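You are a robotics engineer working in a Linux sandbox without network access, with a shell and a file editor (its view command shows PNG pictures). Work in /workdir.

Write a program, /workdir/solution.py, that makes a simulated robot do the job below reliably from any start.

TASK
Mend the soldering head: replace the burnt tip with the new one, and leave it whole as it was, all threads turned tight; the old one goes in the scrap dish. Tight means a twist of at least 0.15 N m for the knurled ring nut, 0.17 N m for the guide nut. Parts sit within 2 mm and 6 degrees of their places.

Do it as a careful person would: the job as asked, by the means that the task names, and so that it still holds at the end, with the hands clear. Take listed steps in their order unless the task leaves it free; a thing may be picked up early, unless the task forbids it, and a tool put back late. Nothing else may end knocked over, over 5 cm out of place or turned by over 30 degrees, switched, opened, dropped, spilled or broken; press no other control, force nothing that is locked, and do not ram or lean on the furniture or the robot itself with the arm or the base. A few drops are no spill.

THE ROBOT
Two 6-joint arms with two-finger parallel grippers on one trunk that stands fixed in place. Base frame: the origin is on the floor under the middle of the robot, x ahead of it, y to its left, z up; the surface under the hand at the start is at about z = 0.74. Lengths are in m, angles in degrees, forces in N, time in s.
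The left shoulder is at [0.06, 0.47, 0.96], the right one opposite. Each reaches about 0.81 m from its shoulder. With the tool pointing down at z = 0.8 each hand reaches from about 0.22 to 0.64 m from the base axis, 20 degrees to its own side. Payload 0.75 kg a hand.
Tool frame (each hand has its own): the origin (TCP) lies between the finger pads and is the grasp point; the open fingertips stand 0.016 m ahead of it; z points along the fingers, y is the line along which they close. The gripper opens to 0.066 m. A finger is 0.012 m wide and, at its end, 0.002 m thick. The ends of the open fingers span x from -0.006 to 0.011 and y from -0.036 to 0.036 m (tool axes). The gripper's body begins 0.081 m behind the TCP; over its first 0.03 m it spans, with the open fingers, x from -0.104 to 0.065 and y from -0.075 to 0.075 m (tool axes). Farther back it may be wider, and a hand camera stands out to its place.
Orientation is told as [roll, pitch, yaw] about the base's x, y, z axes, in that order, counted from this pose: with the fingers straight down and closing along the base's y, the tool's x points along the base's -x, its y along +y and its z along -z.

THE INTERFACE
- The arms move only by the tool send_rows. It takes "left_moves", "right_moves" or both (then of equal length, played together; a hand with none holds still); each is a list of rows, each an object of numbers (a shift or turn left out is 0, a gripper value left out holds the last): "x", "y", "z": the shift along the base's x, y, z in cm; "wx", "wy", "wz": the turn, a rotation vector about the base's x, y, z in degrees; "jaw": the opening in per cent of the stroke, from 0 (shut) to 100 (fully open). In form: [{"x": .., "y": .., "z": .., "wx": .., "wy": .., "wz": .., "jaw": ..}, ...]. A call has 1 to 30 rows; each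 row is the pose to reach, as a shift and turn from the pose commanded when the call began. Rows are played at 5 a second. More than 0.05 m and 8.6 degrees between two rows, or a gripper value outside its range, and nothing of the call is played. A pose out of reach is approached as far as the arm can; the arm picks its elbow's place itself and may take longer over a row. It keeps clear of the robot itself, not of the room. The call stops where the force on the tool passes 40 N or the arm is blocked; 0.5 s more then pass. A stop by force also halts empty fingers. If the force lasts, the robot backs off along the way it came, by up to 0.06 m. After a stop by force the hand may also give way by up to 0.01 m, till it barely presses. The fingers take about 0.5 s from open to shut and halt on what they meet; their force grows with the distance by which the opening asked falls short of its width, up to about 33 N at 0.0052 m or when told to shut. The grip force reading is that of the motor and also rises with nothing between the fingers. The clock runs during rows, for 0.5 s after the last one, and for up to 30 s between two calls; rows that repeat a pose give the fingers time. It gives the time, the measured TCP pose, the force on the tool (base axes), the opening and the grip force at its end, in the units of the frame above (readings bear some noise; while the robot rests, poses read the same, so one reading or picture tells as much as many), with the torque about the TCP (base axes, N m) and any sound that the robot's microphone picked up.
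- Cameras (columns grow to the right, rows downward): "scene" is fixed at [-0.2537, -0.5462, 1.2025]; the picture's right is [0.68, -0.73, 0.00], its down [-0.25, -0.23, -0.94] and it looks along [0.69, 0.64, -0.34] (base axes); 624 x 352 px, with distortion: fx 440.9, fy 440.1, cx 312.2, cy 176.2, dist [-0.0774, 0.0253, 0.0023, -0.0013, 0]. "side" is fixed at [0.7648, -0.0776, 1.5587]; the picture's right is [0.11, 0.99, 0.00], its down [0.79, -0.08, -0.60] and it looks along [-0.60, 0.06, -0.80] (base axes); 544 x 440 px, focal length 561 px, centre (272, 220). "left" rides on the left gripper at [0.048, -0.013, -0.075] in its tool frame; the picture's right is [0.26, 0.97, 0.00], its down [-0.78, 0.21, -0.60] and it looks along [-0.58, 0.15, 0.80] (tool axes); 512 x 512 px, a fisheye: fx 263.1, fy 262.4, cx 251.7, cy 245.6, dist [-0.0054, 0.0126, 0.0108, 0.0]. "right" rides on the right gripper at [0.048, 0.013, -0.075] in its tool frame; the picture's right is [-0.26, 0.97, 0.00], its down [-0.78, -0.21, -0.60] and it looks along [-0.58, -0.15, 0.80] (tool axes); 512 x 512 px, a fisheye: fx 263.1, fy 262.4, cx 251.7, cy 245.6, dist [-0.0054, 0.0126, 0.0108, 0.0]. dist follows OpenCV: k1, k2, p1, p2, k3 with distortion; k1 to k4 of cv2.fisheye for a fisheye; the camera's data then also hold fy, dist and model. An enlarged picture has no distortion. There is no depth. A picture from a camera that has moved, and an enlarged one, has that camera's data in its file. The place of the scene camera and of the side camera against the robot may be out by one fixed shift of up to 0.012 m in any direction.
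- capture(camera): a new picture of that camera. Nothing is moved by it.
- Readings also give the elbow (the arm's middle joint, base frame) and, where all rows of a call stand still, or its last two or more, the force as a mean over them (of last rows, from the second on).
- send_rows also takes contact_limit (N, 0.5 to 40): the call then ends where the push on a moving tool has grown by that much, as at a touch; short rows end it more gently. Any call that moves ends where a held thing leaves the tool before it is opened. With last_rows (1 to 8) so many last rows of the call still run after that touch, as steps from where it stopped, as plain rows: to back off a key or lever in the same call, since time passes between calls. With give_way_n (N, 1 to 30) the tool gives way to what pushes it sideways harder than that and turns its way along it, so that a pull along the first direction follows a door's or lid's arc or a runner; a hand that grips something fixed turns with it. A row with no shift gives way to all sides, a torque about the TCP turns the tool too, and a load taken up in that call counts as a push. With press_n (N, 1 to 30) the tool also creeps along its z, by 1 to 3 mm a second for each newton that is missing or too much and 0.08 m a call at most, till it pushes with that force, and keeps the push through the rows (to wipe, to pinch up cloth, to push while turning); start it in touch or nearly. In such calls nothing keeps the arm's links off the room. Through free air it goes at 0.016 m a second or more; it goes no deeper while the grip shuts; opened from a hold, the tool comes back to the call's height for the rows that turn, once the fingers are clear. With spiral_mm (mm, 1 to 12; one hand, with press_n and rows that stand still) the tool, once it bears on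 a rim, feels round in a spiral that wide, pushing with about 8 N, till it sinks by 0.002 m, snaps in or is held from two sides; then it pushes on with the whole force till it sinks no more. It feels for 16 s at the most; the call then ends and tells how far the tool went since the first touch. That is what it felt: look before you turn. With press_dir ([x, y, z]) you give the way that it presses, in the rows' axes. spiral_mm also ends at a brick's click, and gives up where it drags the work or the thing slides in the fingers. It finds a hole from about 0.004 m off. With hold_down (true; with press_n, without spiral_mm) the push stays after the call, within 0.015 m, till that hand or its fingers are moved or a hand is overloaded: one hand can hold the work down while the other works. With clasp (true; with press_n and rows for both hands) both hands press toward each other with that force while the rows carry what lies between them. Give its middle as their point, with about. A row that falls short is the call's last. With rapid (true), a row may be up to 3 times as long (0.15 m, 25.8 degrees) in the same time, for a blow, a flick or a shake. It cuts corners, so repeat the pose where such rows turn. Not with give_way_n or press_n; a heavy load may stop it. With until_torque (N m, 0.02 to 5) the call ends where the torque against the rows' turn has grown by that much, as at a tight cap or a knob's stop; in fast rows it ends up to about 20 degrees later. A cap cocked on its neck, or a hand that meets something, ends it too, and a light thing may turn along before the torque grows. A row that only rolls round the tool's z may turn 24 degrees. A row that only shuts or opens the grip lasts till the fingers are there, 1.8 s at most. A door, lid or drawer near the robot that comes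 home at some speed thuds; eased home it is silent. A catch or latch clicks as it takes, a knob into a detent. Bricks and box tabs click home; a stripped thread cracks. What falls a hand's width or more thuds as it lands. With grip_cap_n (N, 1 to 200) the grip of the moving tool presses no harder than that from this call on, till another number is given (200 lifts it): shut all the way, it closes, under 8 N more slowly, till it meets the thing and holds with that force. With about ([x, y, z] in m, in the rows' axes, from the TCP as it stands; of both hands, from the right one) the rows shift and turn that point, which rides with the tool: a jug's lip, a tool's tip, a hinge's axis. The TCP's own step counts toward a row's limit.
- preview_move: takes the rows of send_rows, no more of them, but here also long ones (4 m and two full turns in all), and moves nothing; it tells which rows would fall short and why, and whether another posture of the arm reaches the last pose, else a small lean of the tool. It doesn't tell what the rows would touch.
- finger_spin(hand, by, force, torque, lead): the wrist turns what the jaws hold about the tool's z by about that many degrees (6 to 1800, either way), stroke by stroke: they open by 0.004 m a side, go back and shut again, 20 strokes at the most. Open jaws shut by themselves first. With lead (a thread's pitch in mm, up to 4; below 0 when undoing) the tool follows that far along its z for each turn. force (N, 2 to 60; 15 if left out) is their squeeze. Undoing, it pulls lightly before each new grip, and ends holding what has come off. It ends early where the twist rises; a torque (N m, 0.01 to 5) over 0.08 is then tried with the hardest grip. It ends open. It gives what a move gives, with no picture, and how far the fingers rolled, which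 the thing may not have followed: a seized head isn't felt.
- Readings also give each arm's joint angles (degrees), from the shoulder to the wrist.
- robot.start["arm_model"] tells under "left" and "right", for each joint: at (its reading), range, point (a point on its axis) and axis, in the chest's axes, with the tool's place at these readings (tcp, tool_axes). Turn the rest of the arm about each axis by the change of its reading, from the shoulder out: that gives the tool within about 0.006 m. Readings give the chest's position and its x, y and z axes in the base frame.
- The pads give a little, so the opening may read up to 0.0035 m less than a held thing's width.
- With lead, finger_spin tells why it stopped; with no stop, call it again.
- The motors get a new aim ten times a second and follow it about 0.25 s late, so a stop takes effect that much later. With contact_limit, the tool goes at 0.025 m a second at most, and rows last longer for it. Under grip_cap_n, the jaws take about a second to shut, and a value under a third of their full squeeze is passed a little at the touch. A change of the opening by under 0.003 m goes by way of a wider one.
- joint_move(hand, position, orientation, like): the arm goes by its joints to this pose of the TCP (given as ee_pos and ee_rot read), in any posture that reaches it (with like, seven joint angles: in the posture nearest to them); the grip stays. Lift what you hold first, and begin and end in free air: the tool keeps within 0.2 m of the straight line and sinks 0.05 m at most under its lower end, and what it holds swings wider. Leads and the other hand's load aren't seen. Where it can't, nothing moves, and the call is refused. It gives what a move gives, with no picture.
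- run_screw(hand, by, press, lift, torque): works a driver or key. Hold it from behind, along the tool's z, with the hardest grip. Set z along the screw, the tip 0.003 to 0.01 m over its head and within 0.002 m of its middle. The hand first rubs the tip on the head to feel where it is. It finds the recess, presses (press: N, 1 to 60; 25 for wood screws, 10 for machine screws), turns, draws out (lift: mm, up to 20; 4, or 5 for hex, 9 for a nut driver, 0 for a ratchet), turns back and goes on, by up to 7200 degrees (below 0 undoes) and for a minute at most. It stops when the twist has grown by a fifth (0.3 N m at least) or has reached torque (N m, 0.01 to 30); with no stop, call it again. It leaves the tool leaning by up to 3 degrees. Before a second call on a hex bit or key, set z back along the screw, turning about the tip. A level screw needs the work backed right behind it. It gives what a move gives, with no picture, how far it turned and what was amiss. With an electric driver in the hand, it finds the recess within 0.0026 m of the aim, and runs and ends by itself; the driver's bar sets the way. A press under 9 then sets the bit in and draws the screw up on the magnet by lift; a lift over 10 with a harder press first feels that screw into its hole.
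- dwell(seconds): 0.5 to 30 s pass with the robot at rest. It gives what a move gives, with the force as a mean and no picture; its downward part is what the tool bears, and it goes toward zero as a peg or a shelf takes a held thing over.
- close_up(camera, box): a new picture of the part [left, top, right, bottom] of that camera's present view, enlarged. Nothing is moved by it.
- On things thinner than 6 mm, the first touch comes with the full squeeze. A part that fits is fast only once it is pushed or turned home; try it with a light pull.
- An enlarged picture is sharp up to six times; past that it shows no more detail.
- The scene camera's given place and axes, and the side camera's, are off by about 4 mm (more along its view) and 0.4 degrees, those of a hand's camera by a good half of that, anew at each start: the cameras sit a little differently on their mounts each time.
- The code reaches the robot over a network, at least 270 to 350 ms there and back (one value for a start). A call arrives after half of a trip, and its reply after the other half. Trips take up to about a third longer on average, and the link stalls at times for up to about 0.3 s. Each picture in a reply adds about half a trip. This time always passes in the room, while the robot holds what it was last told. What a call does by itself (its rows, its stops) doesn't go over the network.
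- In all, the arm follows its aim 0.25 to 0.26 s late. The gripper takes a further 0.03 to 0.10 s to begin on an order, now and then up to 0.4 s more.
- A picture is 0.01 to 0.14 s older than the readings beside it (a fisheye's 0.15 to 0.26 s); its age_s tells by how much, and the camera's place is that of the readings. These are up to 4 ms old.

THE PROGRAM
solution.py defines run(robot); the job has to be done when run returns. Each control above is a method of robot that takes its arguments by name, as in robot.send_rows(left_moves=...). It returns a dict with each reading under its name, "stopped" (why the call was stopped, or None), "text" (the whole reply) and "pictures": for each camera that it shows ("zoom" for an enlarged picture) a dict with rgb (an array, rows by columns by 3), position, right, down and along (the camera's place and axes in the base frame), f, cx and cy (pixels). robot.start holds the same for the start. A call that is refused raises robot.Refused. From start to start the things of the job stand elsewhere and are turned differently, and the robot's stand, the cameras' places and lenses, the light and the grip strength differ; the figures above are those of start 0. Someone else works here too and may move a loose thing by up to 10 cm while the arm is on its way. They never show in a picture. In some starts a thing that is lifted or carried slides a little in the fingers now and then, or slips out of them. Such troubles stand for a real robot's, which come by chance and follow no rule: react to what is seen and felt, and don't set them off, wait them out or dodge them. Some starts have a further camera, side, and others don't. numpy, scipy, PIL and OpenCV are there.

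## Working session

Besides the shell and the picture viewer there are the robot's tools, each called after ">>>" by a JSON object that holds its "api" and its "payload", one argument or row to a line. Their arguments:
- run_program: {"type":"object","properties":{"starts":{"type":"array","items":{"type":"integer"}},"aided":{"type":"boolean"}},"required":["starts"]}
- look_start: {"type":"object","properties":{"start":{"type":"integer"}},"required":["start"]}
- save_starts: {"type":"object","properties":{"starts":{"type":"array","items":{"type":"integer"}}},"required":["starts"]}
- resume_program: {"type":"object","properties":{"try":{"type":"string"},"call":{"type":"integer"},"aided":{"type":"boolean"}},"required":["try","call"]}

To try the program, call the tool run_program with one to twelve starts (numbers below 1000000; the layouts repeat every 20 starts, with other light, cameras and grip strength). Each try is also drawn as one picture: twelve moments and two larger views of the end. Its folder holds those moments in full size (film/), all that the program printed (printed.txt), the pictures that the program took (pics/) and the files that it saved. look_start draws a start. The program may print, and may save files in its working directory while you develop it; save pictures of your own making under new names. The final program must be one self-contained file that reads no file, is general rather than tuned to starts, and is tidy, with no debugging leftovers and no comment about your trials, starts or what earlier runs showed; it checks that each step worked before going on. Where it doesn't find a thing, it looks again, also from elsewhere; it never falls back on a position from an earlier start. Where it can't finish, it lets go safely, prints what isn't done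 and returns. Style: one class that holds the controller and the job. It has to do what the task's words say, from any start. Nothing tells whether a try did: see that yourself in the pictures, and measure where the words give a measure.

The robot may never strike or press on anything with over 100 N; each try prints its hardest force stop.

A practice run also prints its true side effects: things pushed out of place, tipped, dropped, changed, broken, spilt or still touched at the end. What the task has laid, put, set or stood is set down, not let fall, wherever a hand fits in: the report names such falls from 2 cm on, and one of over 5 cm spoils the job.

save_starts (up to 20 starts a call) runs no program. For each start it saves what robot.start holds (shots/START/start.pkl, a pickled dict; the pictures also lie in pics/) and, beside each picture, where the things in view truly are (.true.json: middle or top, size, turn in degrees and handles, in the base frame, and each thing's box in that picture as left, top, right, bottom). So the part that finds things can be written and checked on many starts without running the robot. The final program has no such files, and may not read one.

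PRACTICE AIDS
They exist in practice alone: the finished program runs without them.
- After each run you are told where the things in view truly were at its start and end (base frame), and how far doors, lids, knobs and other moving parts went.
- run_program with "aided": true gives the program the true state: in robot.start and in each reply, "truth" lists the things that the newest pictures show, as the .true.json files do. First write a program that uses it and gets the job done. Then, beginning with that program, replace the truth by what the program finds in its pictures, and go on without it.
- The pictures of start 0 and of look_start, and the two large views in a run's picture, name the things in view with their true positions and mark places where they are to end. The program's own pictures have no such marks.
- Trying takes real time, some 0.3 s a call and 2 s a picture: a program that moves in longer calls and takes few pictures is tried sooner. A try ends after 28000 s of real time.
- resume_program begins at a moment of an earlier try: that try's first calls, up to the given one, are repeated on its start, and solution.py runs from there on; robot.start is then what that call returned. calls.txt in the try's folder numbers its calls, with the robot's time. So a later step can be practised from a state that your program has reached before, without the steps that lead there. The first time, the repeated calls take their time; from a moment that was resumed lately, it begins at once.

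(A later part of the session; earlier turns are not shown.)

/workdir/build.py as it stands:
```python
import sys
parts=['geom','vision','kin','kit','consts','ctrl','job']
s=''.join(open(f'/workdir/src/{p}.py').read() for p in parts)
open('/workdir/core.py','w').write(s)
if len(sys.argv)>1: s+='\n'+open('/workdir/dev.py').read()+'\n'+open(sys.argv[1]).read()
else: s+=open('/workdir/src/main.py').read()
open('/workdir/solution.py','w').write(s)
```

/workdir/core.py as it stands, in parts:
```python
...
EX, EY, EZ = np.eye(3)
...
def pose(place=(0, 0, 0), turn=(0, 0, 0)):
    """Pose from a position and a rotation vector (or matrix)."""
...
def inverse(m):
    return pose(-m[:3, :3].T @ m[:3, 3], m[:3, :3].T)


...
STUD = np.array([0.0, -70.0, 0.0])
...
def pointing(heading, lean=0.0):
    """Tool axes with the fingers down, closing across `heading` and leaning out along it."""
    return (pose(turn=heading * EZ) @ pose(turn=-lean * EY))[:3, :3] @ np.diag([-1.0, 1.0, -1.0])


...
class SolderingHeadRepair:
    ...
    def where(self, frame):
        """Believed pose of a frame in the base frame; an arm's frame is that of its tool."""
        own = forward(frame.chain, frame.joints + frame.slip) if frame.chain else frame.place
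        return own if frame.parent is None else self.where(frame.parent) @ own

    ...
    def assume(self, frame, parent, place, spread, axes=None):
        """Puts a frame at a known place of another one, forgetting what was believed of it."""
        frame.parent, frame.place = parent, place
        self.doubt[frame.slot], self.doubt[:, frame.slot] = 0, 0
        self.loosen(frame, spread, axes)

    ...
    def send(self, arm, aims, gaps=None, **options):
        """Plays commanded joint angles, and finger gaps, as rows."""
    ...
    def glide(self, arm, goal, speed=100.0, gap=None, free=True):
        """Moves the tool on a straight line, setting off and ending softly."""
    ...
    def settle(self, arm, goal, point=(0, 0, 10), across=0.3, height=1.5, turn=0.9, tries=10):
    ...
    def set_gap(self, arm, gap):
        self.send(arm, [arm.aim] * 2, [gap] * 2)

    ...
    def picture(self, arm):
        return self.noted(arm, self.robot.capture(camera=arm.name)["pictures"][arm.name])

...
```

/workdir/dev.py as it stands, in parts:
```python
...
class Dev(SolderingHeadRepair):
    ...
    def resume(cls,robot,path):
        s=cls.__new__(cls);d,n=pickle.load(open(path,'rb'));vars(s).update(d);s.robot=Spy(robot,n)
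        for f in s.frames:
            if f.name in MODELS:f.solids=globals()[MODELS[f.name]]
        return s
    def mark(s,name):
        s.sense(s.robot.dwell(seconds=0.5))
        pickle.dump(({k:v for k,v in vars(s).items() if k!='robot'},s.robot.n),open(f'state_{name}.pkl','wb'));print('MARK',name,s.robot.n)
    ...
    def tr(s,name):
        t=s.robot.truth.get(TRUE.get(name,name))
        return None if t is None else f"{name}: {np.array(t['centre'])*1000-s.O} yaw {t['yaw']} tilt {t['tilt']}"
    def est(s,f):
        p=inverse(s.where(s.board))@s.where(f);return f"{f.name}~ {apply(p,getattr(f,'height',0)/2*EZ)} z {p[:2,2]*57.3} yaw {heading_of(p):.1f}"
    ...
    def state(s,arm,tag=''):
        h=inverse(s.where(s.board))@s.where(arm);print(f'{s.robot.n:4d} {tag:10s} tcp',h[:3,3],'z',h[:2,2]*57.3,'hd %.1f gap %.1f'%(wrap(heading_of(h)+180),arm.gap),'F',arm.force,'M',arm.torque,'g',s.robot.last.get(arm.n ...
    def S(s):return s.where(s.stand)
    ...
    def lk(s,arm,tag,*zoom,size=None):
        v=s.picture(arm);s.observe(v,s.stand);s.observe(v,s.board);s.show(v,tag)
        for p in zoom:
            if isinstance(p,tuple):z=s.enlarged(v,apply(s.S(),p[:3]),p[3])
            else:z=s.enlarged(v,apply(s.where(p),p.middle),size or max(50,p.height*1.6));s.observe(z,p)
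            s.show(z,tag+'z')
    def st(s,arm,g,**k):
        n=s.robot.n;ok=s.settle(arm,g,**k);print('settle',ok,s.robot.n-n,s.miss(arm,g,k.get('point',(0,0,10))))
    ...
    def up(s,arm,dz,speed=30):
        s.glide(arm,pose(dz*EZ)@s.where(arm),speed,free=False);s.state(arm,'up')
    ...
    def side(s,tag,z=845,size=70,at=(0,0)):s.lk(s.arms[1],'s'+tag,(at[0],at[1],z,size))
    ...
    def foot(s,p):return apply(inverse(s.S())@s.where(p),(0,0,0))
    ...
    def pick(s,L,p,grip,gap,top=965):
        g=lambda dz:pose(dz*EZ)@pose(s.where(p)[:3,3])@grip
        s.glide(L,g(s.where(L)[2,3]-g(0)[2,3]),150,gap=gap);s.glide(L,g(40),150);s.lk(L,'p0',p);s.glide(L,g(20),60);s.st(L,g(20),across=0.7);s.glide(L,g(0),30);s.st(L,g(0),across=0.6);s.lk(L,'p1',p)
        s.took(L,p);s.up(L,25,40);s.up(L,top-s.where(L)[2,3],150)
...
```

```bash
cd /workdir; head -14 runs/025_start2/printed.txt | cut -c1-200; cat > exp12.py <<'EOF'
def run(robot):
    s=Dev.resume(robot,'/workdir/runs/025_start2/state_k9.pkl');L,R=s.arms
    p=s.ring_nut;E6=np.eye(6)[5]
    def stroke(by,**k):
        a=L.aim+E6*180
        go=[a-E6*x for x in np.linspace(0,by,10)[1:]];back=[L.aim]*2+[a-E6*x for x in np.linspace(180,0,10)[1:]]
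        s.send(L,back+[a]*4+go+go[-1:],[32]*len(back)+[0]*14,**k);s.state(L,'turn')
    stroke(180);stroke(165,grip_cap_n=200)
    q0=L.joints[5]
    for k in range(30):
        s.send(L,[L.aim-E6*2]*2);s.picture(R)
        print('roll %.2f lag %.2f M %.2f'%(L.joints[5]-q0,(L.aim-L.joints)[5],L.torque[2]),s.tr('ring nut'),s.tr('stand'))
        if k==4:s.mark('near')
EOF
python build.py exp12.py
```

```text
settle True 2 [-0.2  -0.14 -0.61 -0.11  0.09  0.12]
0 4.3s lag -0.48  446 turn       tcp [ -5.71  -3.42 847.71] z [-0.05 -0.05] hd -132.3 gap 24.3 F [-4.4  2.9 -0.6] M [-0.23 -0.2   0.04] g 8.7
     ring nut: [ -5.  -3. 837.] yaw -96.0 tilt 0 stand: [ -5.  -3. 809.] yaw -92.0 tilt 0
1 8.3s lag -0.33  448 turn       tcp [ -5.4   -3.22 848.2 ] z [-0.05  0.1 ] hd -132.4 gap 24.5 F [-4.3  4.4  0.9] M [-0.12 -0.23  0.02] g 9.1
     ring nut: [ -5.  -3. 837.] yaw 85.0 tilt 0 stand: [ -5.  -3. 809.] yaw -92.0 tilt 0
2 8.2s lag -0.48  450 turn       tcp [ -5.71  -3.63 847.6 ] z [-0.05  0.09] hd -132.3 gap 24.5 F [-4.6  5.7  0.5] M [-0.21 -0.08  0.05] g 8.3
     ring nut: [ -5.  -3. 836.] yaw -95.0 tilt 0 stand: [ -5.  -3. 809.] yaw -92.0 tilt 0
3 8.1s lag -0.31  452 turn       tcp [ -5.92  -3.73 847.  ] z [-0.05  0.1 ] hd -132.6 gap 24.5 F [-3.1  3.3 -0.8] M [-0.16 -0.15  0.05] g 8.4
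     ring nut: [ -5.  -3. 836.] yaw 85.0 tilt 0 stand: [ -5.  -3. 809.] yaw -92.0 tilt 0
4 8.4s lag -0.15  454 turn       tcp [ -5.51  -3.42 846.9 ] z [-0.05  0.1 ] hd -132.7 gap 24.5 F [-1.9  2.1  0. ] M [-0.18 -0.18  0.01] g 9.1
     ring nut: [ -5.  -3. 836.] yaw -96.0 tilt 0 stand: [ -5.  -3. 809.] yaw -92.0 tilt 0
5 7.7s lag -0.30  456 turn       tcp [ -5.82  -3.73 847.2 ] z [-0.05  0.1 ] hd -132.5 gap 24.5 F [ 2.6 -3.3  1.1] M [0.07 0.1  0.03] g 8.8
     ring nut: [ -5.  -3. 835.] yaw 84.0 tilt 0 stand: [ -5.  -3. 809.] yaw -92.0 tilt 0
6 8.0s lag -0.13  458 turn       tcp [ -5.92  -3.72 846.61] z [-0.05 -0.04] hd -132.7 gap 24.5 F [-2.6  1.7 -0.1] M [-0.17 -0.11  0.02] g 9.3
```

>>> {"api": "resume_program", "payload": {
  "try": "025_start2",
  "call": 466,
  "aided": true
}}

```text
start 2: the program ran to its end; ended at 1126 s after 63 calls; force stops 0; side effects: head ring is still touched; picture: runs/026_start2/film.png
truly, at the start (base frame, m): new tip middle [0.4, -0.09, 0.778], turned -90.0 degrees; tip sleeve middle [0.35, 0.09, 0.852], turned -90.0 degrees; wire guide middle [0.35, 0.048, 0.878], turned -90.0 degrees; knurled ring nut middle [0.35, 0.09, 0.833], turned -90.0 degrees; guide nut middle [0.35, 0.02, 0.865], turned -90.0 degrees; burnt tip middle [0.35, 0.09, 0.862], turned -90.0 degrees; scrap dish top [0.33, -0.123, 0.752], turned 86.0 degrees; service stand middle [0.35, 0.09, 0.809], turned -90.0 degrees; brown kit board middle [0.35, 0.07, 0.751], turned -90.0 degrees; scrap dish middle [0.33, -0.123, 0.758], turned 86.0 degrees; soldering head leaflet middle [0.613, -0.011, 0.873], turned -93.0 degrees
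truly, at the end (base frame, m): new tip middle [0.4, -0.09, 0.778], turned -90.0 degrees; tip sleeve middle [0.345, 0.087, 0.852], turned -94.0 degrees; wire guide middle [0.354, 0.266, 0.781], turned -91.0 degrees; knurled ring nut middle [0.345, 0.087, 0.833], turned 67.0 degrees; guide nut middle [0.292, 0.235, 0.758], turned -149.0 degrees; burnt tip middle [0.345, 0.087, 0.862], turned -93.0 degrees; scrap dish top [0.33, -0.123, 0.752], turned 86.0 degrees; service stand middle [0.345, 0.087, 0.809], turned -93.0 degrees; brown kit board middle [0.35, 0.07, 0.751], turned -90.0 degrees; scrap dish middle [0.33, -0.123, 0.758], turned 86.0 degrees; soldering head leaflet middle [0.613, -0.011, 0.873], turned -93.0 degrees
 -92.0 tilt 0
roll -16.77 lag -1.44 M 0.21 ring nut: [ -5.  -3. 833.] yaw 83.0 tilt 0 stand: [ -5.  -3. 809.] yaw -92.0 tilt 0
roll -18.97 lag -1.23 M 0.23 ring nut: [ -5.  -3. 833.] yaw 80.0 tilt 0 stand: [ -5.  -3. 809.] yaw -92.0 tilt 0
roll -20.70 lag -1.50 M 0.24 ring nut: [ -5.  -3. 833.] yaw 79.0 tilt 0 stand: [ -5.  -3. 809.] yaw -92.0 tilt 0
roll -22.54 lag -1.67 M 0.27 ring nut: [ -5.  -3. 833.] yaw 77.0 tilt 0 stand: [ -5.  -3. 809.] yaw -92.0 tilt 0
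roll -24.35 lag -1.85 M 0.28 ring nut: [ -5.  -3. 833.] yaw 75.0 tilt 0 stand: [ -5.  -3. 809.] yaw -92.0 tilt 0
roll -26.28 lag -1.92 M 0.33 ring nut: [ -5.  -3. 833.] yaw 73.0 tilt 0 stand: [ -5.  -3. 809.] yaw -92.0 tilt 0
roll -28.02 lag -2.18 M 0.29 ring nut: [ -5.  -3. 833.] yaw 71.0 tilt 0 stand: [ -5.  -3. 809.] yaw -92.0 tilt 0
roll -30.05 lag -2.15 M 0.34 ring nut: [ -5.  -3. 833.] yaw 69.0 tilt 0 stand: [ -5.  -3. 809.] yaw -92.0 tilt 0
roll -32.17 lag -2.04 M 0.30 ring nut: [ -5.  -3. 833.] yaw 67.0 tilt 0 stand: [ -5.  -3. 809.] yaw -92.0 tilt 0
roll -33.35 lag -2.86 M 0.43 ring nut: [ -5.  -3. 833.] yaw 67.0 tilt 0 stand: [ -5.  -3. 809.] yaw -92.0 tilt 0
roll -34.73 lag -3.47 M 0.51 ring nut: [ -5.  -3. 833.] yaw 67.0 tilt 0 stand: [ -5.  -3. 809.] yaw -92.0 tilt 0
roll -36.41 lag -3.79 M 0.57 ring nut: [ -5.  -3. 833.] yaw 67.0 tilt 0 stand: [ -5.  -3. 809.] yaw -92.0 tilt 0
roll -38.91 lag -3.29 M 0.48 ring nut: [ -5.  -3. 833.] yaw 67.0 tilt 0 stand: [ -5.  -3. 809.] yaw -92.0 tilt 0
roll -41.29 lag -2.91 M 0.42 ring nut: [ -5.  -3. 833.] yaw 67.0 tilt 0 stand: [ -5.  -3. 809.] yaw -92.0 tilt 0
roll -43.19 lag -3.02 M 0.42 ring nut: [ -5.  -3. 833.] yaw 67.0 tilt 0 stand: [ -5.  -3. 809.] yaw -92.0 tilt 0
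roll -45.86 lag -2.34 M 0.38 ring nut: [ -5.  -3. 833.] yaw 67.0 tilt 0 stand: [ -5.  -3. 809.] yaw -92.0 tilt 0
roll -48.12 lag -2.09 M 0.29 ring nut: [ -5.  -3. 833.] yaw 67.0 tilt 0 stand: [ -5.  -3. 809.] yaw -92.0 tilt 0
roll -51.47 lag -0.74 M 0.11 ring nut: [ -5.  -3. 833.] yaw 67.0 tilt 0 stand: [ -5.  -3. 809.] yaw -93.0 tilt 0
roll -53.13 lag -1.08 M 0.19 ring nut: [ -5.  -3. 833.] yaw 67.0 tilt 0 stand: [ -5.  -3. 809.] yaw -93.0 tilt 0
roll -55.24 lag -0.96 M 0.14 ring nut: [ -5.  -3. 833.] yaw 67.0 tilt 0 stand: [ -5.  -3. 809.] yaw -93.0 tilt 0
roll -56.74 lag -1.47 M 0.22 ring nut: [ -5.  -3. 833.] yaw 67.0 tilt 0 stand: [ -5.  -3. 809.] yaw -93.0 tilt 0
roll -58.76 lag -1.44 M 0.17 ring nut: [ -5.  -3. 833.] yaw 67.0 tilt 0 stand: [ -5.  -3. 809.] yaw -93.0 tilt 0
```

```bash
cd /workdir; cat runs/026_start2/printed.txt | cut -c1-200
```

```text
 467 turn       tcp [ -6.02  -3.93 847.3 ] z [-0.05  0.1 ] hd -132.6 gap 24.5 F [-3.5  4.  -1. ] M [-0.14 -0.17  0.02] g 9.0
 468 turn       tcp [ -6.03  -4.13 846.81] z [-0.02 -0.04] hd -117.6 gap 24.1 F [-1.7  1.2 -0.1] M [-0.38 -0.22  0.06] g 32.8
roll -1.74 lag -0.46 M 0.01 ring nut: [ -5.  -3. 833.] yaw 98.0 tilt 0 stand: [ -5.  -3. 809.] yaw -92.0 tilt 0
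roll -4.03 lag -0.17 M 0.05 ring nut: [ -5.  -3. 833.] yaw 95.0 tilt 0 stand: [ -5.  -3. 809.] yaw -92.0 tilt 0
roll -5.85 lag -0.35 M 0.06 ring nut: [ -5.  -3. 833.] yaw 94.0 tilt 0 stand: [ -5.  -3. 809.] yaw -92.0 tilt 0
roll -7.49 lag -0.71 M 0.09 ring nut: [ -5.  -3. 833.] yaw 92.0 tilt 0 stand: [ -5.  -3. 809.] yaw -92.0 tilt 0
roll -9.41 lag -0.79 M 0.15 ring nut: [ -5.  -3. 833.] yaw 90.0 tilt 0 stand: [ -5.  -3. 809.] yaw -92.0 tilt 0
MARK near 479
roll -11.12 lag -1.09 M 0.13 ring nut: [ -5.  -3. 833.] yaw 88.0 tilt 0 stand: [ -5.  -3. 809.] yaw -92.0 tilt 0
roll -12.84 lag -1.36 M 0.13 ring nut: [ -5.  -3. 833.] yaw 87.0 tilt 0 stand: [ -5.  -3. 809.] yaw -92.0 tilt 0
roll -14.85 lag -1.35 M 0.18 ring nut: [ -5.  -3. 833.] yaw 85.0 tilt 0 stand: [ -5.  -3. 809.] yaw -92.0 tilt 0
roll -16.77 lag -1.44 M 0.21 ring nut: [ -5.  -3. 833.] yaw 83.0 tilt 0 stand: [ -5.  -3. 809.] yaw -92.0 tilt 0
roll -18.97 lag -1.23 M 0.23 ring nut: [ -5.  -3. 833.] yaw 80.0 tilt 0 stand: [ -5.  -3. 809.] yaw -92.0 tilt 0
roll -20.70 lag -1.50 M 0.24 ring nut: [ -5.  -3. 833.] yaw 79.0 tilt 0 stand: [ -5.  -3. 809.] yaw -92.0 tilt 0
roll -22.54 lag -1.67 M 0.27 ring nut: [ -5.  -3. 833.] yaw 77.0 tilt 0 stand: [ -5.  -3. 809.] yaw -92.0 tilt 0
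roll -24.35 lag -1.85 M 0.28 ring nut: [ -5.  -3. 833.] yaw 75.0 tilt 0 stand: [ -5.  -3. 809.] yaw -92.0 tilt 0
roll -26.28 lag -1.92 M 0.33 ring nut: [ -5.  -3. 833.] yaw 73.0 tilt 0 stand: [ -5.  -3. 809.] yaw -92.0 tilt 0
roll -28.02 lag -2.18 M 0.29 ring nut: [ -5.  -3. 833.] yaw 71.0 tilt 0 stand: [ -5.  -3. 809.] yaw -92.0 tilt 0
roll -30.05 lag -2.15 M 0.34 ring nut: [ -5.  -3. 833.] yaw 69.0 tilt 0 stand: [ -5.  -3. 809.] yaw -92.0 tilt 0
roll -32.17 lag -2.04 M 0.30 ring nut: [ -5.  -3. 833.] yaw 67.0 tilt 0 stand: [ -5.  -3. 809.] yaw -92.0 tilt 0
roll -33.35 lag -2.86 M 0.43 ring nut: [ -5.  -3. 833.] yaw 67.0 tilt 0 stand: [ -5.  -3. 809.] yaw -92.0 tilt 0
roll -34.73 lag -3.47 M 0.51 ring nut: [ -5.  -3. 833.] yaw 67.0 tilt 0 stand: [ -5.  -3. 809.] yaw -92.0 tilt 0
roll -36.41 lag -3.79 M 0.57 ring nut: [ -5.  -3. 833.] yaw 67.0 tilt 0 stand: [ -5.  -3. 809.] yaw -92.0 tilt 0
roll -38.91 lag -3.29 M 0.48 ring nut: [ -5.  -3. 833.] yaw 67.0 tilt 0 stand: [ -5.  -3. 809.] yaw -92.0 tilt 0
roll -41.29 lag -2.91 M 0.42 ring nut: [ -5.  -3. 833.] yaw 67.0 tilt 0 stand: [ -5.  -3. 809.] yaw -92.0 tilt 0
roll -43.19 lag -3.02 M 0.42 ring nut: [ -5.  -3. 833.] yaw 67.0 tilt 0 stand: [ -5.  -3. 809.] yaw -92.0 tilt 0
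roll -45.86 lag -2.34 M 0.38 ring nut: [ -5.  -3. 833.] yaw 67.0 tilt 0 stand: [ -5.  -3. 809.] yaw -92.0 tilt 0
roll -48.12 lag -2.09 M 0.29 ring nut: [ -5.  -3. 833.] yaw 67.0 tilt 0 stand: [ -5.  -3. 809.] yaw -92.0 tilt 0
roll -51.47 lag -0.74 M 0.11 ring nut: [ -5.  -3. 833.] yaw 67.0 tilt 0 stand: [ -5.  -3. 809.] yaw -93.0 tilt 0
roll -53.13 lag -1.08 M 0.19 ring nut: [ -5.  -3. 833.] yaw 67.0 tilt 0 stand: [ -5.  -3. 809.] yaw -93.0 tilt 0
roll -55.24 lag -0.96 M 0.14 ring nut: [ -5.  -3. 833.] yaw 67.0 tilt 0 stand: [ -5.  -3. 809.] yaw -93.0 tilt 0
roll -56.74 lag -1.47 M 0.22 ring nut: [ -5.  -3. 833.] yaw 67.0 tilt 0 stand: [ -5.  -3. 809.] yaw -93.0 tilt 0
roll -58.76 lag -1.44 M 0.17 ring nut: [ -5.  -3. 833.] yaw 67.0 tilt 0 stand: [ -5.  -3. 809.] yaw -93.0 tilt 0
```

```bash
cd /workdir; cat > exp12.py <<'EOF'
def run(robot):
    s=Dev.resume(robot,'/workdir/runs/025_start2/state_seat.pkl');L,R=s.arms;E6=np.eye(6)[5]
    s.send(L,[L.aim]*2,[40,40],grip_cap_n=200);s.assume(s.ring_nut,s.stand,s.ring_nut.home,(0.1,0.1,0.1,0,0,0));s.up(L,125,100)
    p=s.guide;s.glide(L,pose(s.where(L)[:3,3],pointing(-90)))
    s.pick(L,p,pose((0,16,18.5),pointing(-90)),32)
    def gl(z):return s.S()@pose(STUD+z*EZ)@inverse(p.place)
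    s.glide(L,gl(945),150);s.lk(L,'d',p,size=90);s.glide(L,gl(885),50);s.lk(L,'e',p,size=90);s.st(L,gl(874),point=p.place[:3,3],across=0.4,turn=0.6);s.lk(L,'f',p,size=90);s.st(L,gl(874),point=p.place[:3,3],across=0.4,turn=0.6)
    s.mark('over')
    for z in (864,858,847):
        s.glide(L,gl(z),20,free=False);print(z,s.foot(p),L.force,s.est(p));s.side('g',860,60,(0,-60))
    print(s.tr('wire guide'),s.tr('stand'))
    s.mark('guide')
EOF
python build.py exp12.py
```

```text
(no output)
```

>>> {"api": "resume_program", "payload": {
  "try": "025_start2",
  "call": 479,
  "aided": true
}}

```text
start 2: the program ran to its end; ended at 1187 s after 55 calls; force stops 0; side effects: head guide is still touched; picture: runs/027_start2/film.png
truly, at the start (base frame, m): new tip middle [0.4, -0.09, 0.778], turned -90.0 degrees; tip sleeve middle [0.35, 0.09, 0.852], turned -90.0 degrees; wire guide middle [0.35, 0.048, 0.878], turned -90.0 degrees; knurled ring nut middle [0.35, 0.09, 0.833], turned -90.0 degrees; guide nut middle [0.35, 0.02, 0.865], turned -90.0 degrees; burnt tip middle [0.35, 0.09, 0.862], turned -90.0 degrees; scrap dish top [0.33, -0.123, 0.752], turned 86.0 degrees; service stand middle [0.35, 0.09, 0.809], turned -90.0 degrees; brown kit board middle [0.35, 0.07, 0.751], turned -90.0 degrees; scrap dish middle [0.33, -0.123, 0.758], turned 86.0 degrees; soldering head leaflet middle [0.613, -0.011, 0.873], turned -93.0 degrees
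truly, at the end (base frame, m): new tip middle [0.401, -0.09, 0.778], turned -90.0 degrees; tip sleeve middle [0.345, 0.087, 0.852], turned -94.0 degrees; wire guide middle [0.343, 0.045, 0.878], turned -92.0 degrees; knurled ring nut middle [0.345, 0.087, 0.833], turned 67.0 degrees; guide nut middle [0.292, 0.235, 0.758], turned -149.0 degrees; burnt tip middle [0.345, 0.087, 0.862], turned -93.0 degrees; scrap dish top [0.331, -0.123, 0.752], turned 87.0 degrees; service stand middle [0.345, 0.087, 0.809], turned -93.0 degrees; brown kit board middle [0.351, 0.07, 0.751], turned -90.0 degrees; scrap dish middle [0.331, -0.123, 0.758], turned 87.0 degrees; soldering head leaflet middle [0.613, -0.011, 0.873], turned -93.0 degrees
 481 up         tcp [ -3.83  -3.12 971.25] z [0.14 0.13] hd -132.4 gap 39.8 F [ 0.1 -0.9 -1. ] M [-0.09 -0.14 -0.02] g 0.0
settle False 10 [-0.31  0.77 -0.94  0.07 -0.06 -0.03]
settle True 0 [-0.27  0.3   0.38 -0.07 -0.1   0.13]
 501 shut       tcp [  4.21 164.06 769.23] z [-0.07  0.07] hd -89.5 gap 17.3 F [ 0.  -0.6 -0.3] M [0.05 0.09 0.  ] g 33.0
 502 up         tcp [  6.08 162.02 794.07] z [ 0.08 -0.14] hd -89.6 gap 17.3 F [ 1.9 -1.7 -1.8] M [-0.04 -0.13 -0.07] g 32.9
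 503 up         tcp [  8.7  163.85 967.44] z [ 0.54 -0.15] hd -89.4 gap 17.3 F [ 2.8 -2.2  0.5] M [0.13 0.02 0.01] g 32.7
settle True 6 [ 0.22 -0.09 -0.51  0.15 -0.23  0.08]
settle True 6 [ 0.03 -0.26 -0.94 -0.07 -0.14 -0.05]
MARK over 524
864 [ -0.09 -70.54 863.97] [-3.   4.2 -1.1] wire guide~ [ -8.55 -73.43 880.97] z [0.15 0.03] yaw -2.8
858 [  0.22 -70.34 856.39] [-1.9  3.2 -2.2] wire guide~ [ -8.26 -73.32 873.39] z [ 0.05 -0.24] yaw -2.3
847 [  0.03 -70.37 848.55] [ 1.4 -2.2  3. ] wire guide~ [ -8.45 -73.28 865.55] z [ 0.07 -0.04] yaw -2.5
wire guide: [ -7. -45. 878.] yaw -92.0 tilt 0 stand: [ -5.  -3. 809.] yaw -93.0 tilt 0
MARK guide 534
```

```bash
cd /workdir; cat > exp12.py <<'EOF'
def run(robot):
    s=Dev.resume(robot,'/workdir/runs/027_start2/state_guide.pkl');L,R=s.arms;E6=np.eye(6)[5]
    s.assume(s.guide,s.stand,s.guide.home,(0.2,0.2,0.1,0,0,0.5));s.set_gap(L,32);s.up(L,100,100)
    p=s.guide_nut;s.pick(L,p,pose(20*EZ,pointing(-55))@pose((-1,0,0)),36)
    gl=lambda z:s.gl(p,z,STUD)
    s.glide(L,gl(945),150);s.lk(L,'d',p);s.glide(L,gl(885),50);s.lk(L,'e',p);s.st(L,gl(874),point=p.place[:3,3],across=0.5);s.lk(L,'f',p);s.st(L,gl(874),point=p.place[:3,3],across=0.5)
    s.mark('over')
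    for z in (866,862):
        s.glide(L,gl(z),20,free=False);print(z,s.foot(p),L.force,s.est(p));s.side('g',865,50,(0,-70))
    print(s.tr('guide nut'),s.tr('stand'))
    s.mark('on')
    a=L.aim.copy()
    for k in range(36):
        go=[L.aim-E6*x for x in np.linspace(0,70,7)[1:]];t=s.robot.last['t']
        stop=s.send(L,go,until_torque=0.1);print(k,'lag %.2f'%(L.aim-L.joints)[5],'%.1fs'%(s.robot.last['t']-t),end='');s.state(L,'turn')
        if k%3==0 or stop:s.picture(R);print('    ',s.tr('guide nut'),s.tr('stand'))
        if stop:print(s.robot.last['text'][:300]);break
        back=[L.aim]*2+[L.aim+E6*x for x in np.linspace(0,70,5)[1:]]
        s.send(L,back+back[-1:]*3,[32]*7+[0]*2)
        if k==27:s.mark('k27')
    s.mark('stop')
EOF
python build.py exp12.py
```

```text
(no output)
```

>>> {"api": "resume_program", "payload": {
  "try": "027_start2",
  "call": 534,
  "aided": true
}}

```text
start 2: the program ran to its end; ended at 1444 s after 110 calls; force stops 0; side effects: head nut is still touched; picture: runs/028_start2/film.png
truly, at the start (base frame, m): new tip middle [0.4, -0.09, 0.778], turned -90.0 degrees; tip sleeve middle [0.35, 0.09, 0.852], turned -90.0 degrees; wire guide middle [0.35, 0.048, 0.878], turned -90.0 degrees; knurled ring nut middle [0.35, 0.09, 0.833], turned -90.0 degrees; guide nut middle [0.35, 0.02, 0.865], turned -90.0 degrees; burnt tip middle [0.35, 0.09, 0.862], turned -90.0 degrees; scrap dish top [0.33, -0.123, 0.752], turned 86.0 degrees; service stand middle [0.35, 0.09, 0.809], turned -90.0 degrees; brown kit board middle [0.35, 0.07, 0.751], turned -90.0 degrees; scrap dish middle [0.33, -0.123, 0.758], turned 86.0 degrees; soldering head leaflet middle [0.613, -0.011, 0.873], turned -93.0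 degrees
truly, at the end (base frame, m): new tip middle [0.401, -0.091, 0.778], turned -90.0 degrees; tip sleeve middle [0.346, 0.086, 0.852], turned -93.0 degrees; wire guide middle [0.344, 0.044, 0.878], turned -92.0 degrees; knurled ring nut middle [0.346, 0.086, 0.833], turned 67.0 degrees; guide nut middle [0.342, 0.016, 0.865], turned -170.0 degrees; burnt tip middle [0.346, 0.086, 0.862], turned -93.0 degrees; scrap dish top [0.331, -0.124, 0.752], turned 86.0 degrees; service stand middle [0.346, 0.086, 0.809], turned -93.0 degrees; brown kit board middle [0.351, 0.069, 0.751], turned -90.0 degrees; scrap dish middle [0.331, -0.124, 0.758], turned 86.0 degrees; soldering head leaflet middle [0.613, -0.011, 0.873], turned -93.0 degrees
 0.5 -0.8 -0.2] M [ 0.07 -0.02  0.01] g 33.3
21 lag -0.45 2.5s 617 turn       tcp [ -7.61 -73.17 879.63] z [0.65 0.9 ] hd -124.3 gap 23.8 F [ 4.5 -6.5  3.8] M [ 0.11 -0.06 -0.01] g 33.0
     guide nut: [ -8. -74. 867.] yaw 112.0 tilt 0 stand: [ -5.  -4. 809.] yaw -93.0 tilt 0
22 lag -0.27 2.5s 620 turn       tcp [ -7.3  -72.57 880.52] z [0.58 0.97] hd -124.4 gap 23.3 F [ 1.5  0.  -0.3] M [ 0.02 -0.08  0.04] g 32.9
23 lag -0.54 2.5s 622 turn       tcp [ -7.4  -73.07 880.6 ] z [0.55 1.1 ] hd -124.2 gap 23.0 F [ 1.9 -3.2  1.6] M [0.13 0.09 0.04] g 32.9
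24 lag -0.42 2.2s 624 turn       tcp [ -7.82 -73.98 880.33] z [0.65 0.91] hd -124.4 gap 22.8 F [ 2.8 -4.5  1.1] M [ 0.06 -0.13  0.04] g 33.6
     guide nut: [ -7. -74. 866.] yaw -91.0 tilt 0 stand: [ -4.  -4. 809.] yaw -93.0 tilt 0
25 lag -0.43 2.9s 627 turn       tcp [ -7.52 -73.07 878.13] z [0.65 0.9 ] hd -124.3 gap 22.8 F [-0.9  2.1  0.5] M [-0.25 -0.14  0.05] g 33.3
26 lag -0.51 2.2s 629 turn       tcp [ -7.09 -72.35 879.3 ] z [0.48 1.02] hd -124.1 gap 22.8 F [ 1.1 -0.5  0.1] M [ 0.14 -0.05  0.04] g 32.7
27 lag -0.50 2.2s 631 turn       tcp [ -7.09 -72.05 879.3 ] z [0.48 1.02] hd -124.1 gap 23.0 F [-0.9  0.5  1.2] M [-0.06  0.01  0.05] g 33.3
     guide nut: [ -8. -74. 866.] yaw 60.0 tilt 0 stand: [ -4.  -4. 809.] yaw -93.0 tilt 0
MARK k27 634
28 lag -0.23 2.2s 635 turn       tcp [ -7.81 -73.37 880.53] z [0.6  0.83] hd -124.5 gap 23.0 F [ 2.6 -5.2  2.1] M [0.22 0.13 0.02] g 32.9
29 lag -0.37 2.1s 637 turn       tcp [ -7.51 -72.98 880.02] z [0.63 1.05] hd -124.4 gap 23.1 F [-0.3  2.7  0.1] M [ 0.09 -0.1   0.01] g 33.2
30 lag -1.01 2.1s 639 turn       tcp [ -7.41 -73.07 880.03] z [0.63 0.89] hd -123.7 gap 23.1 F [ 5.6 -7.8  5.8] M [0.31 0.25 0.12] g 33.0
     guide nut: [ -8. -74. 865.] yaw -152.0 tilt 0 stand: [ -4.  -4. 809.] yaw -93.0 tilt 0
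  STOP 642 send_rows stopped in row 3 (left hand): the torque grew by the amount asked; the commanded pose is now the measured one
31 lag 0.03 1.5s 642 turn       tcp [ -8.51 -73.47 880.59] z [0.49 0.98] hd -65.6 gap 23.0 F [ 0.2 -0.4  1.1] M [ 0.03  0.07 -0.15] g 33.1
     guide nut: [ -8. -74. 865.] yaw -170.0 tilt 0 stand: [ -4.  -4. 809.] yaw -93.0 tilt 0
t: 1441.6
left_ee_pos: [0.3446, 0.0252, 0.8821]
left_ee_rot: [-1.1, 2.7, -66.3]
left_contact_force: [0.2, -0.4, 1.1]
left_wrist_torque: [0.03, 0.07, -0.15]
left_finger_gap: 0.023
left_gripper_force: 33.1
left_joint angles: [57.1, 41.8, 0.0, 60.2, 0.7, 80.8, -9.3]
left_elbow: [0.1931, 0.2648, 1.1441]
MARK stop 644
```

```bash
cd /workdir; cat runs/028_start2/printed.txt | cut -c1-200
```

```text
 536 up         tcp [ -6.68 -58.57 966.06] z [-0.22  0.19] hd -91.4 gap 32.3 F [-2.9  4.1 -2.5] M [-0.1  -0.14  0.01] g 0.2
settle True 0 [ 0.49  0.11  0.06  0.05 -0.02  0.04]
settle True 2 [-0.03 -0.46 -0.67 -0.49 -0.24 -0.01]
 545 obs lw stand      False ag 0.43 n 154 sur 1.5 [ 0.39 -0.52  0.28 -0.04  0.01  0.04] 0.05s
 547 shut       tcp [-58.73 144.72 771.51] z [-0.35  0.47] hd -54.5 gap 23.6 F [-1.6  1.5  0.3] M [-0.08 -0.2  -0.01] g 33.0
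 548 up         tcp [-56.3  142.62 796.64] z [-0.11  0.29] hd -54.5 gap 23.6 F [ 2.  -2.  -1.6] M [-0.04 -0.09 -0.04] g 33.2
 549 up         tcp [-56.55 140.36 967.88] z [0.13 0.09] hd -54.3 gap 23.6 F [ 2.7 -0.8  0.8] M [0.06 0.13 0.04] g 32.2
settle True 2 [ 0.39 -0.04 -0.19  0.2  -0.35 -0.03]
settle True 0 [ 0.26  0.03 -0.64  0.29 -0.34 -0.  ]
MARK over 560
866 [  0.26 -70.65 864.69] [ 0.1 -1.3  0.3] guide nut~ [ -8.24 -73.53 871.69] z [ 0.27 -0.01] yaw 124.9
862 [  0.37 -70.69 864.68] [ 2.3 -3.6  6.7] guide nut~ [ -8.17 -73.53 871.68] z [-0.08  0.36] yaw 125.0
guide nut: [ -8. -73. 871.] yaw -150.0 tilt 0 stand: [ -5.  -3. 809.] yaw -93.0 tilt 0
MARK on 567
0 lag -0.51 2.1s 568 turn       tcp [ -8.8  -73.79 884.74] z [0.62 0.68] hd -124.3 gap 23.6 F [-0.4  2.   2.4] M [-0.13 -0.05  0.01] g 33.1
     guide nut: [ -8. -73. 871.] yaw 140.0 tilt 0 stand: [ -5.  -3. 809.] yaw -93.0 tilt 0
1 lag -0.36 2.6s 571 turn       tcp [ -8.7  -73.48 882.63] z [0.54 0.75] hd -124.4 gap 23.8 F [ 0.6 -0.4 -0.3] M [0.12 0.06 0.08] g 33.4
2 lag -0.38 2.5s 573 turn       tcp [ -8.81 -73.68 882.63] z [0.54 0.74] hd -124.4 gap 23.8 F [-2.7  3.2  0. ] M [-0.13 -0.25 -0.01] g 32.8
3 lag -0.34 2.2s 575 turn       tcp [ -8.5  -73.48 882.53] z [0.54 0.75] hd -124.4 gap 23.8 F [ 0.1 -2.1  4.6] M [-0.1  -0.1   0.08] g 33.4
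     guide nut: [ -8. -73. 870.] yaw -69.0 tilt 0 stand: [ -5.  -3. 809.] yaw -93.0 tilt 0
4 lag -0.41 2.9s 578 turn       tcp [ -8.61 -73.58 882.33] z [0.6  0.82] hd -124.4 gap 23.6 F [-0.5 -0.5  0. ] M [-0.07 -0.15  0.05] g 32.8
5 lag -0.59 2.9s 580 turn       tcp [ -8.51 -73.18 880.85] z [0.67 0.76] hd -124.2 gap 23.6 F [ 2.2 -3.9  1. ] M [0.06 0.01 0.06] g 32.8
6 lag -0.32 3.0s 582 turn       tcp [ -8.   -72.87 881.03] z [0.6  0.83] hd -124.4 gap 23.0 F [-3.5  3.5 -0.4] M [-0.16 -0.17  0.06] g 33.3
     guide nut: [ -8. -73. 870.] yaw 86.0 tilt 0 stand: [ -5.  -3. 809.] yaw -93.0 tilt 0
7 lag -0.45 2.5s 585 turn       tcp [ -8.41 -73.48 882.24] z [0.62 0.68] hd -124.3 gap 23.0 F [ 0.3 -0.7  0.7] M [0.06 0.07 0.03] g 32.8
8 lag -0.54 2.2s 587 turn       tcp [ -8.3  -73.38 882.44] z [0.61 0.68] hd -124.2 gap 22.8 F [ 2.2 -2.6  3.4] M [0.03 0.09 0.02] g 33.4
9 lag -0.37 2.9s 589 turn       tcp [ -8.51 -73.88 882.82] z [0.54 0.75] hd -124.4 gap 23.0 F [-0.5  1.   0.1] M [-0.1  -0.03  0.04] g 33.2
     guide nut: [ -8. -73. 869.] yaw -122.0 tilt 0 stand: [ -5.  -3. 809.] yaw -93.0 tilt 0
10 lag -0.41 2.1s 592 turn       tcp [ -8.41 -73.79 883.03] z [0.6  0.83] hd -124.4 gap 23.0 F [ 1.1 -3.8  6.6] M [0.01 0.01 0.03] g 33.5
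11 lag -0.42 3.0s 594 turn       tcp [ -8.1  -72.87 881.43] z [0.59 0.82] hd -124.3 gap 23.0 F [-0.5  1.   0.2] M [-0.05 -0.06  0.03] g 33.0
12 lag -0.45 2.6s 596 turn       tcp [ -7.8  -72.88 881.53] z [0.65 0.9 ] hd -124.3 gap 23.1 F [ 0.9 -0.1  3.6] M [-0.1  -0.11  0.03] g 32.5
     guide nut: [ -8. -73. 868.] yaw 26.0 tilt 0 stand: [ -5.  -3. 809.] yaw -93.0 tilt 0
13 lag -0.55 2.3s 599 turn       tcp [ -8.21 -73.17 881.13] z [0.59 0.82] hd -124.2 gap 23.1 F [ 0.   0.2 -0.2] M [-0.12 -0.06  0.01] g 33.2
14 lag -0.22 2.3s 601 turn       tcp [ -8.31 -73.27 881.03] z [0.54 0.75] hd -124.5 gap 23.1 F [ 1.4 -2.7  2.2] M [0.17 0.1  0.04] g 33.4
15 lag -0.54 3.0s 603 turn       tcp [ -8.41 -73.67 880.93] z [0.53 0.74] hd -124.2 gap 23.5 F [-1.2  1.4  0.4] M [-0.07 -0.02  0.05] g 32.7
     guide nut: [ -8. -73. 868.] yaw 173.0 tilt 0 stand: [ -5.  -4. 809.] yaw -93.0 tilt 0
16 lag -0.49 2.2s 606 turn       tcp [ -7.91 -72.78 880.52] z [0.63 1.04] hd -124.3 gap 23.5 F [-0.9 -0.1  0. ] M [ 0.09 -0.01  0.01] g 32.9
17 lag -0.40 2.9s 608 turn       tcp [ -8.02 -73.38 880.23] z [0.65 0.91] hd -124.4 gap 23.6 F [-0.8  0.1  0.7] M [-0.21 -0.16  0.01] g 33.1
18 lag -0.38 2.7s 610 turn       tcp [ -8.01 -73.38 880.51] z [0.57 0.97] hd -124.4 gap 23.6 F [-0.5 -0.1  0. ] M [-0.06 -0.11  0.07] g 33.1
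     guide nut: [ -8. -73. 867.] yaw -39.0 tilt 0 stand: [ -5.  -4. 809.] yaw -93.0 tilt 0
19 lag -0.27 3.0s 613 turn       tcp [ -8.12 -73.57 879.83] z [0.6  0.83] hd -124.5 gap 23.8 F [-0.1 -0.6  0.3] M [-0.09 -0.17  0.  ] g 32.6
20 lag -0.25 2.8s 615 turn       tcp [ -8.21 -73.47 879.81] z [0.52 0.89] hd -124.5 gap 23.8 F [ 0.5 -0.8 -0.2] M [ 0.07 -0.02  0.01] g 33.3
21 lag -0.45 2.5s 617 turn       tcp [ -7.61 -73.17 879.63] z [0.65 0.9 ] hd -124.3 gap 23.8 F [ 4.5 -6.5  3.8] M [ 0.11 -0.06 -0.01] g 33.0
     guide nut: [ -8. -74. 867.] yaw 112.0 tilt 0 stand: [ -5.  -4. 809.] yaw -93.0 tilt 0
22 lag -0.27 2.5s 620 turn       tcp [ -7.3  -72.57 880.52] z [0.58 0.97] hd -124.4 gap 23.3 F [ 1.5  0.  -0.3] M [ 0.02 -0.08  0.04] g 32.9
23 lag -0.54 2.5s 622 turn       tcp [ -7.4  -73.07 880.6 ] z [0.55 1.1 ] hd -124.2 gap 23.0 F [ 1.9 -3.2  1.6] M [0.13 0.09 0.04] g 32.9
24 lag -0.42 2.2s 624 turn       tcp [ -7.82 -73.98 880.33] z [0.65 0.91] hd -124.4 gap 22.8 F [ 2.8 -4.5  1.1] M [ 0.06 -0.13  0.04] g 33.6
     guide nut: [ -7. -74. 866.] yaw -91.0 tilt 0 stand: [ -4.  -4. 809.] yaw -93.0 tilt 0
25 lag -0.43 2.9s 627 turn       tcp [ -7.52 -73.07 878.13] z [0.65 0.9 ] hd -124.3 gap 22.8 F [-0.9  2.1  0.5] M [-0.25 -0.14  0.05] g 33.3
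26 lag -0.51 2.2s 629 turn       tcp [ -7.09 -72.35 879.3 ] z [0.48 1.02] hd -124.1 gap 22.8 F [ 1.1 -0.5  0.1] M [ 0.14 -0.05  0.04] g 32.7
27 lag -0.50 2.2s 631 turn       tcp [ -7.09 -72.05 879.3 ] z [0.48 1.02] hd -124.1 gap 23.0 F [-0.9  0.5  1.2] M [-0.06  0.01  0.05] g 33.3
     guide nut: [ -8. -74. 866.] yaw 60.0 tilt 0 stand: [ -4.  -4. 809.] yaw -93.0 tilt 0
MARK k27 634
28 lag -0.23 2.2s 635 turn       tcp [ -7.81 -73.37 880.53] z [0.6  0.83] hd -124.5 gap 23.0 F [ 2.6 -5.2  2.1] M [0.22 0.13 0.02] g 32.9
29 lag -0.37 2.1s 637 turn       tcp [ -7.51 -72.98 880.02] z [0.63 1.05] hd -124.4 gap 23.1 F [-0.3  2.7  0.1] M [ 0.09 -0.1   0.01] g 33.2
30 lag -1.01 2.1s 639 turn       tcp [ -7.41 -73.07 880.03] z [0.63 0.89] hd -123.7 gap 23.1 F [ 5.6 -7.8  5.8] M [0.31 0.25 0.12] g 33.0
     guide nut: [ -8. -74. 865.] yaw -152.0 tilt 0 stand: [ -4.  -4. 809.] yaw -93.0 tilt 0
  STOP 642 send_rows stopped in row 3 (left hand): the torque grew by the amount asked; the commanded pose is now the measured one
31 lag 0.03 1.5s 642 turn       tcp [ -8.51 -73.47 880.59] z [0.49 0.98] hd -65.6 gap 23.0 F [ 0.2 -0.4  1.1] M [ 0.03  0.07 -0.15] g 33.1
     guide nut: [ -8. -74. 865.] yaw -170.0 tilt 0 stand: [ -4.  -4. 809.] yaw -93.0 tilt 0
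t: 1441.6
left_ee_pos: [0.3446, 0.0252, 0.8821]
left_ee_rot: [-1.1, 2.7, -66.3]
left_contact_force: [0.2, -0.4, 1.1]
left_wrist_torque: [0.03, 0.07, -0.15]
left_finger_gap: 0.023
left_gripper_force: 33.1
left_joint angles: [57.1, 41.8, 0.0, 60.2, 0.7, 80.8, -9.3]
left_elbow: [0.1931, 0.2648, 1.1441]
MARK stop 644
```

```bash
cd /workdir
cat > exp12.py <<'EOF'
def run(robot):
    s=Dev.resume(robot,'/workdir/runs/028_start2/state_stop.pkl');L,R=s.arms;E6=np.eye(6)[5]
    q0=L.joints[5]
    for k in range(12):
        s.send(L,[L.aim-E6*3]*2);s.picture(R)
        print('roll %.2f lag %.2f M %.2f'%(L.joints[5]-q0,(L.aim-L.joints)[5],L.torque[2]),s.tr('guide nut'),s.tr('stand'))
    print(s.robot.last['text'][:900])
    s.send(L,[L.aim]*2,[32,32]);s.up(L,90,100);s.side('e',860,120,(0,-35))
    print(s.robot.truth)
EOF
python build.py exp12.py
```

```text
(no output)
```

>>> {"api": "resume_program", "payload": {
  "try": "028_start2",
  "call": 644,
  "aided": true
}}

```text
start 2: the program ran to its end; ended at 1473 s after 28 calls; force stops 0; side effects: none; picture: runs/029_start2/film.png
truly, at the start (base frame, m): new tip middle [0.4, -0.09, 0.778], turned -90.0 degrees; tip sleeve middle [0.35, 0.09, 0.852], turned -90.0 degrees; wire guide middle [0.35, 0.048, 0.878], turned -90.0 degrees; knurled ring nut middle [0.35, 0.09, 0.833], turned -90.0 degrees; guide nut middle [0.35, 0.02, 0.865], turned -90.0 degrees; burnt tip middle [0.35, 0.09, 0.862], turned -90.0 degrees; scrap dish top [0.33, -0.123, 0.752], turned 86.0 degrees; service stand middle [0.35, 0.09, 0.809], turned -90.0 degrees; brown kit board middle [0.35, 0.07, 0.751], turned -90.0 degrees; scrap dish middle [0.33, -0.123, 0.758], turned 86.0 degrees; soldering head leaflet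 middle [0.613, -0.011, 0.873], turned -93.0 degrees
truly, at the end (base frame, m): new tip middle [0.401, -0.091, 0.778], turned -90.0 degrees; tip sleeve middle [0.346, 0.086, 0.852], turned -93.0 degrees; wire guide middle [0.344, 0.044, 0.878], turned -92.0 degrees; knurled ring nut middle [0.346, 0.086, 0.833], turned 67.0 degrees; guide nut middle [0.343, 0.016, 0.865], turned 173.0 degrees; burnt tip middle [0.346, 0.086, 0.862], turned -93.0 degrees; scrap dish top [0.331, -0.124, 0.752], turned 86.0 degrees; scrap dish middle [0.331, -0.124, 0.758], turned 86.0 degrees; service stand middle [0.346, 0.086, 0.809], turned -93.0 degrees; brown kit board middle [0.351, 0.069, 0.751], turned -90.0 degrees; soldering head leaflet middle [0.613, -0.011, 0.873], turned -93.0 degrees
ft_ee_pos: [0.3456, 0.028, 0.8821]
left_ee_rot: [-2.8, 1.9, -97.3]
left_contact_force: [-2.9, 4.2, 1.8]
left_wrist_torque: [-0.02, -0.33, 0.47]
left_finger_gap: 0.0231
left_gripper_force: 32.9
left_joint angles: [56.8, 41.8, 0.0, 60.3, 0.8, 81.3, -40.7]
left_elbow: [0.1939, 0.2661, 1.1439]
right_ee_pos: [0.2186, -0.0254, 0.9017]
right_ee_rot: [-0.1, -59.7, 50.4]
right_contact_force: [-0.6, -0.9, -0.7]
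right_wrist_torque: [-0.01, 0.01, 0.0]
right_finger_gap: 0.066
right_gripper_force: 0.1
right_joint angles: [81.2, 13.7, 0.0, 127.8, -120.9, 31.1, 141.6]
right_elbow: [0.0798, -0.343, 1.237]
left joints allow a turn about the tool's z of: [130.0, -220.0]
chest position: [-0.0002, 0.0003, 0.9599]
chest axes: [[1.0, 0.0, 0.0001], [0.0, 1.0, -0.0001], [-0.0001, 0.0001, 1.0]]
 670 up         tcp [ -8.39 -74.63 965.31] z [0.02 1.05] hd -98.9 gap 32.1 F [ 1.9 -4.5  0.3] M [-0.01 -0.06  0.04] g 0.0
{'new tip': {'name': 'new tip', 'centre': [0.401, -0.091, 0.778], 'size': [0.012, 0.012, 0.06], 'yaw': -90.0, 'tilt': 0, 'foot_top_z': [0.748, 0.808]}, 'tip sleeve': {'name': 'tip sleeve', 'centre': [0.346, 0.086, 0.852], 'size': [0.015, 0.014, 0.036], 'yaw': -93.0, 'tilt': 0, 'foot_top_z': [0.834, 0.87]}, 'wire guide': {'name': 'wire guide', 'centre': [0.344, 0.044, 0.878], 'size': [0.079, 0.018, 0.06], 'yaw': -92.0, 'tilt': 0, 'foot_top_z': [0.848, 0.908]}, 'knurled ring nut': {'name': 'knurled ring nut', 'centre': [0.346, 0.086, 0.833], 'size': [0.026, 0.025, 0.016], 'yaw': 67.0, 'tilt': 0, 'foot_top_z': [0.825, 0.841]}, 'guide nut': {'name': 'guide nut', 'centre': [0.343, 0.016, 0.865], 'size': [0.025, 0.024, 0.014], 'yaw': 173.0, 'tilt': 0, 'foot_top_z': [0.858, 0.872]}, 'burnt tip': {'name': 'burnt tip', 'centre': [0.346, 0.086, 0.862], 'size': [0.012, 0.012, 0.06], 'yaw': -93.0, 'tilt': 0, 'foot_top_z': [0.832, 0.892]}, 'service stand': {'name': 'service stand', 'centre': [0.346, 0.086, 0.809], 'size': [0.17, 0.11, 0.122], 'yaw': -93.0, 'tilt': 0, 'foot_top_z': [0.748, 0.87]}, 'brown kit board': {'name': 'brown kit board', 'centre': [0.351, 0.069, 0.751], 'size': [0.52, 0.22, 0.022], 'yaw': -90.0, 'tilt': 0, 'foot_top_z': [0.74, 0.762]}, 'scrap dish': {'name': 'scrap dish', 'centre':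 [0.331, -0.124, 0.758], 'size': [0.1, 0.07, 0.02], 'yaw': 86.0, 'tilt': 0, 'foot_top_z': [0.748, 0.768]}, 'soldering head leaflet': {'name': 'soldering head leaflet', 'centre': [0.613, -0.011, 0.873], 'size': [0.42, 0.193, 0.265], 'yaw': -93.0, 'tilt': 0, 'foot_top_z': [0.74, 1.005]}}
```

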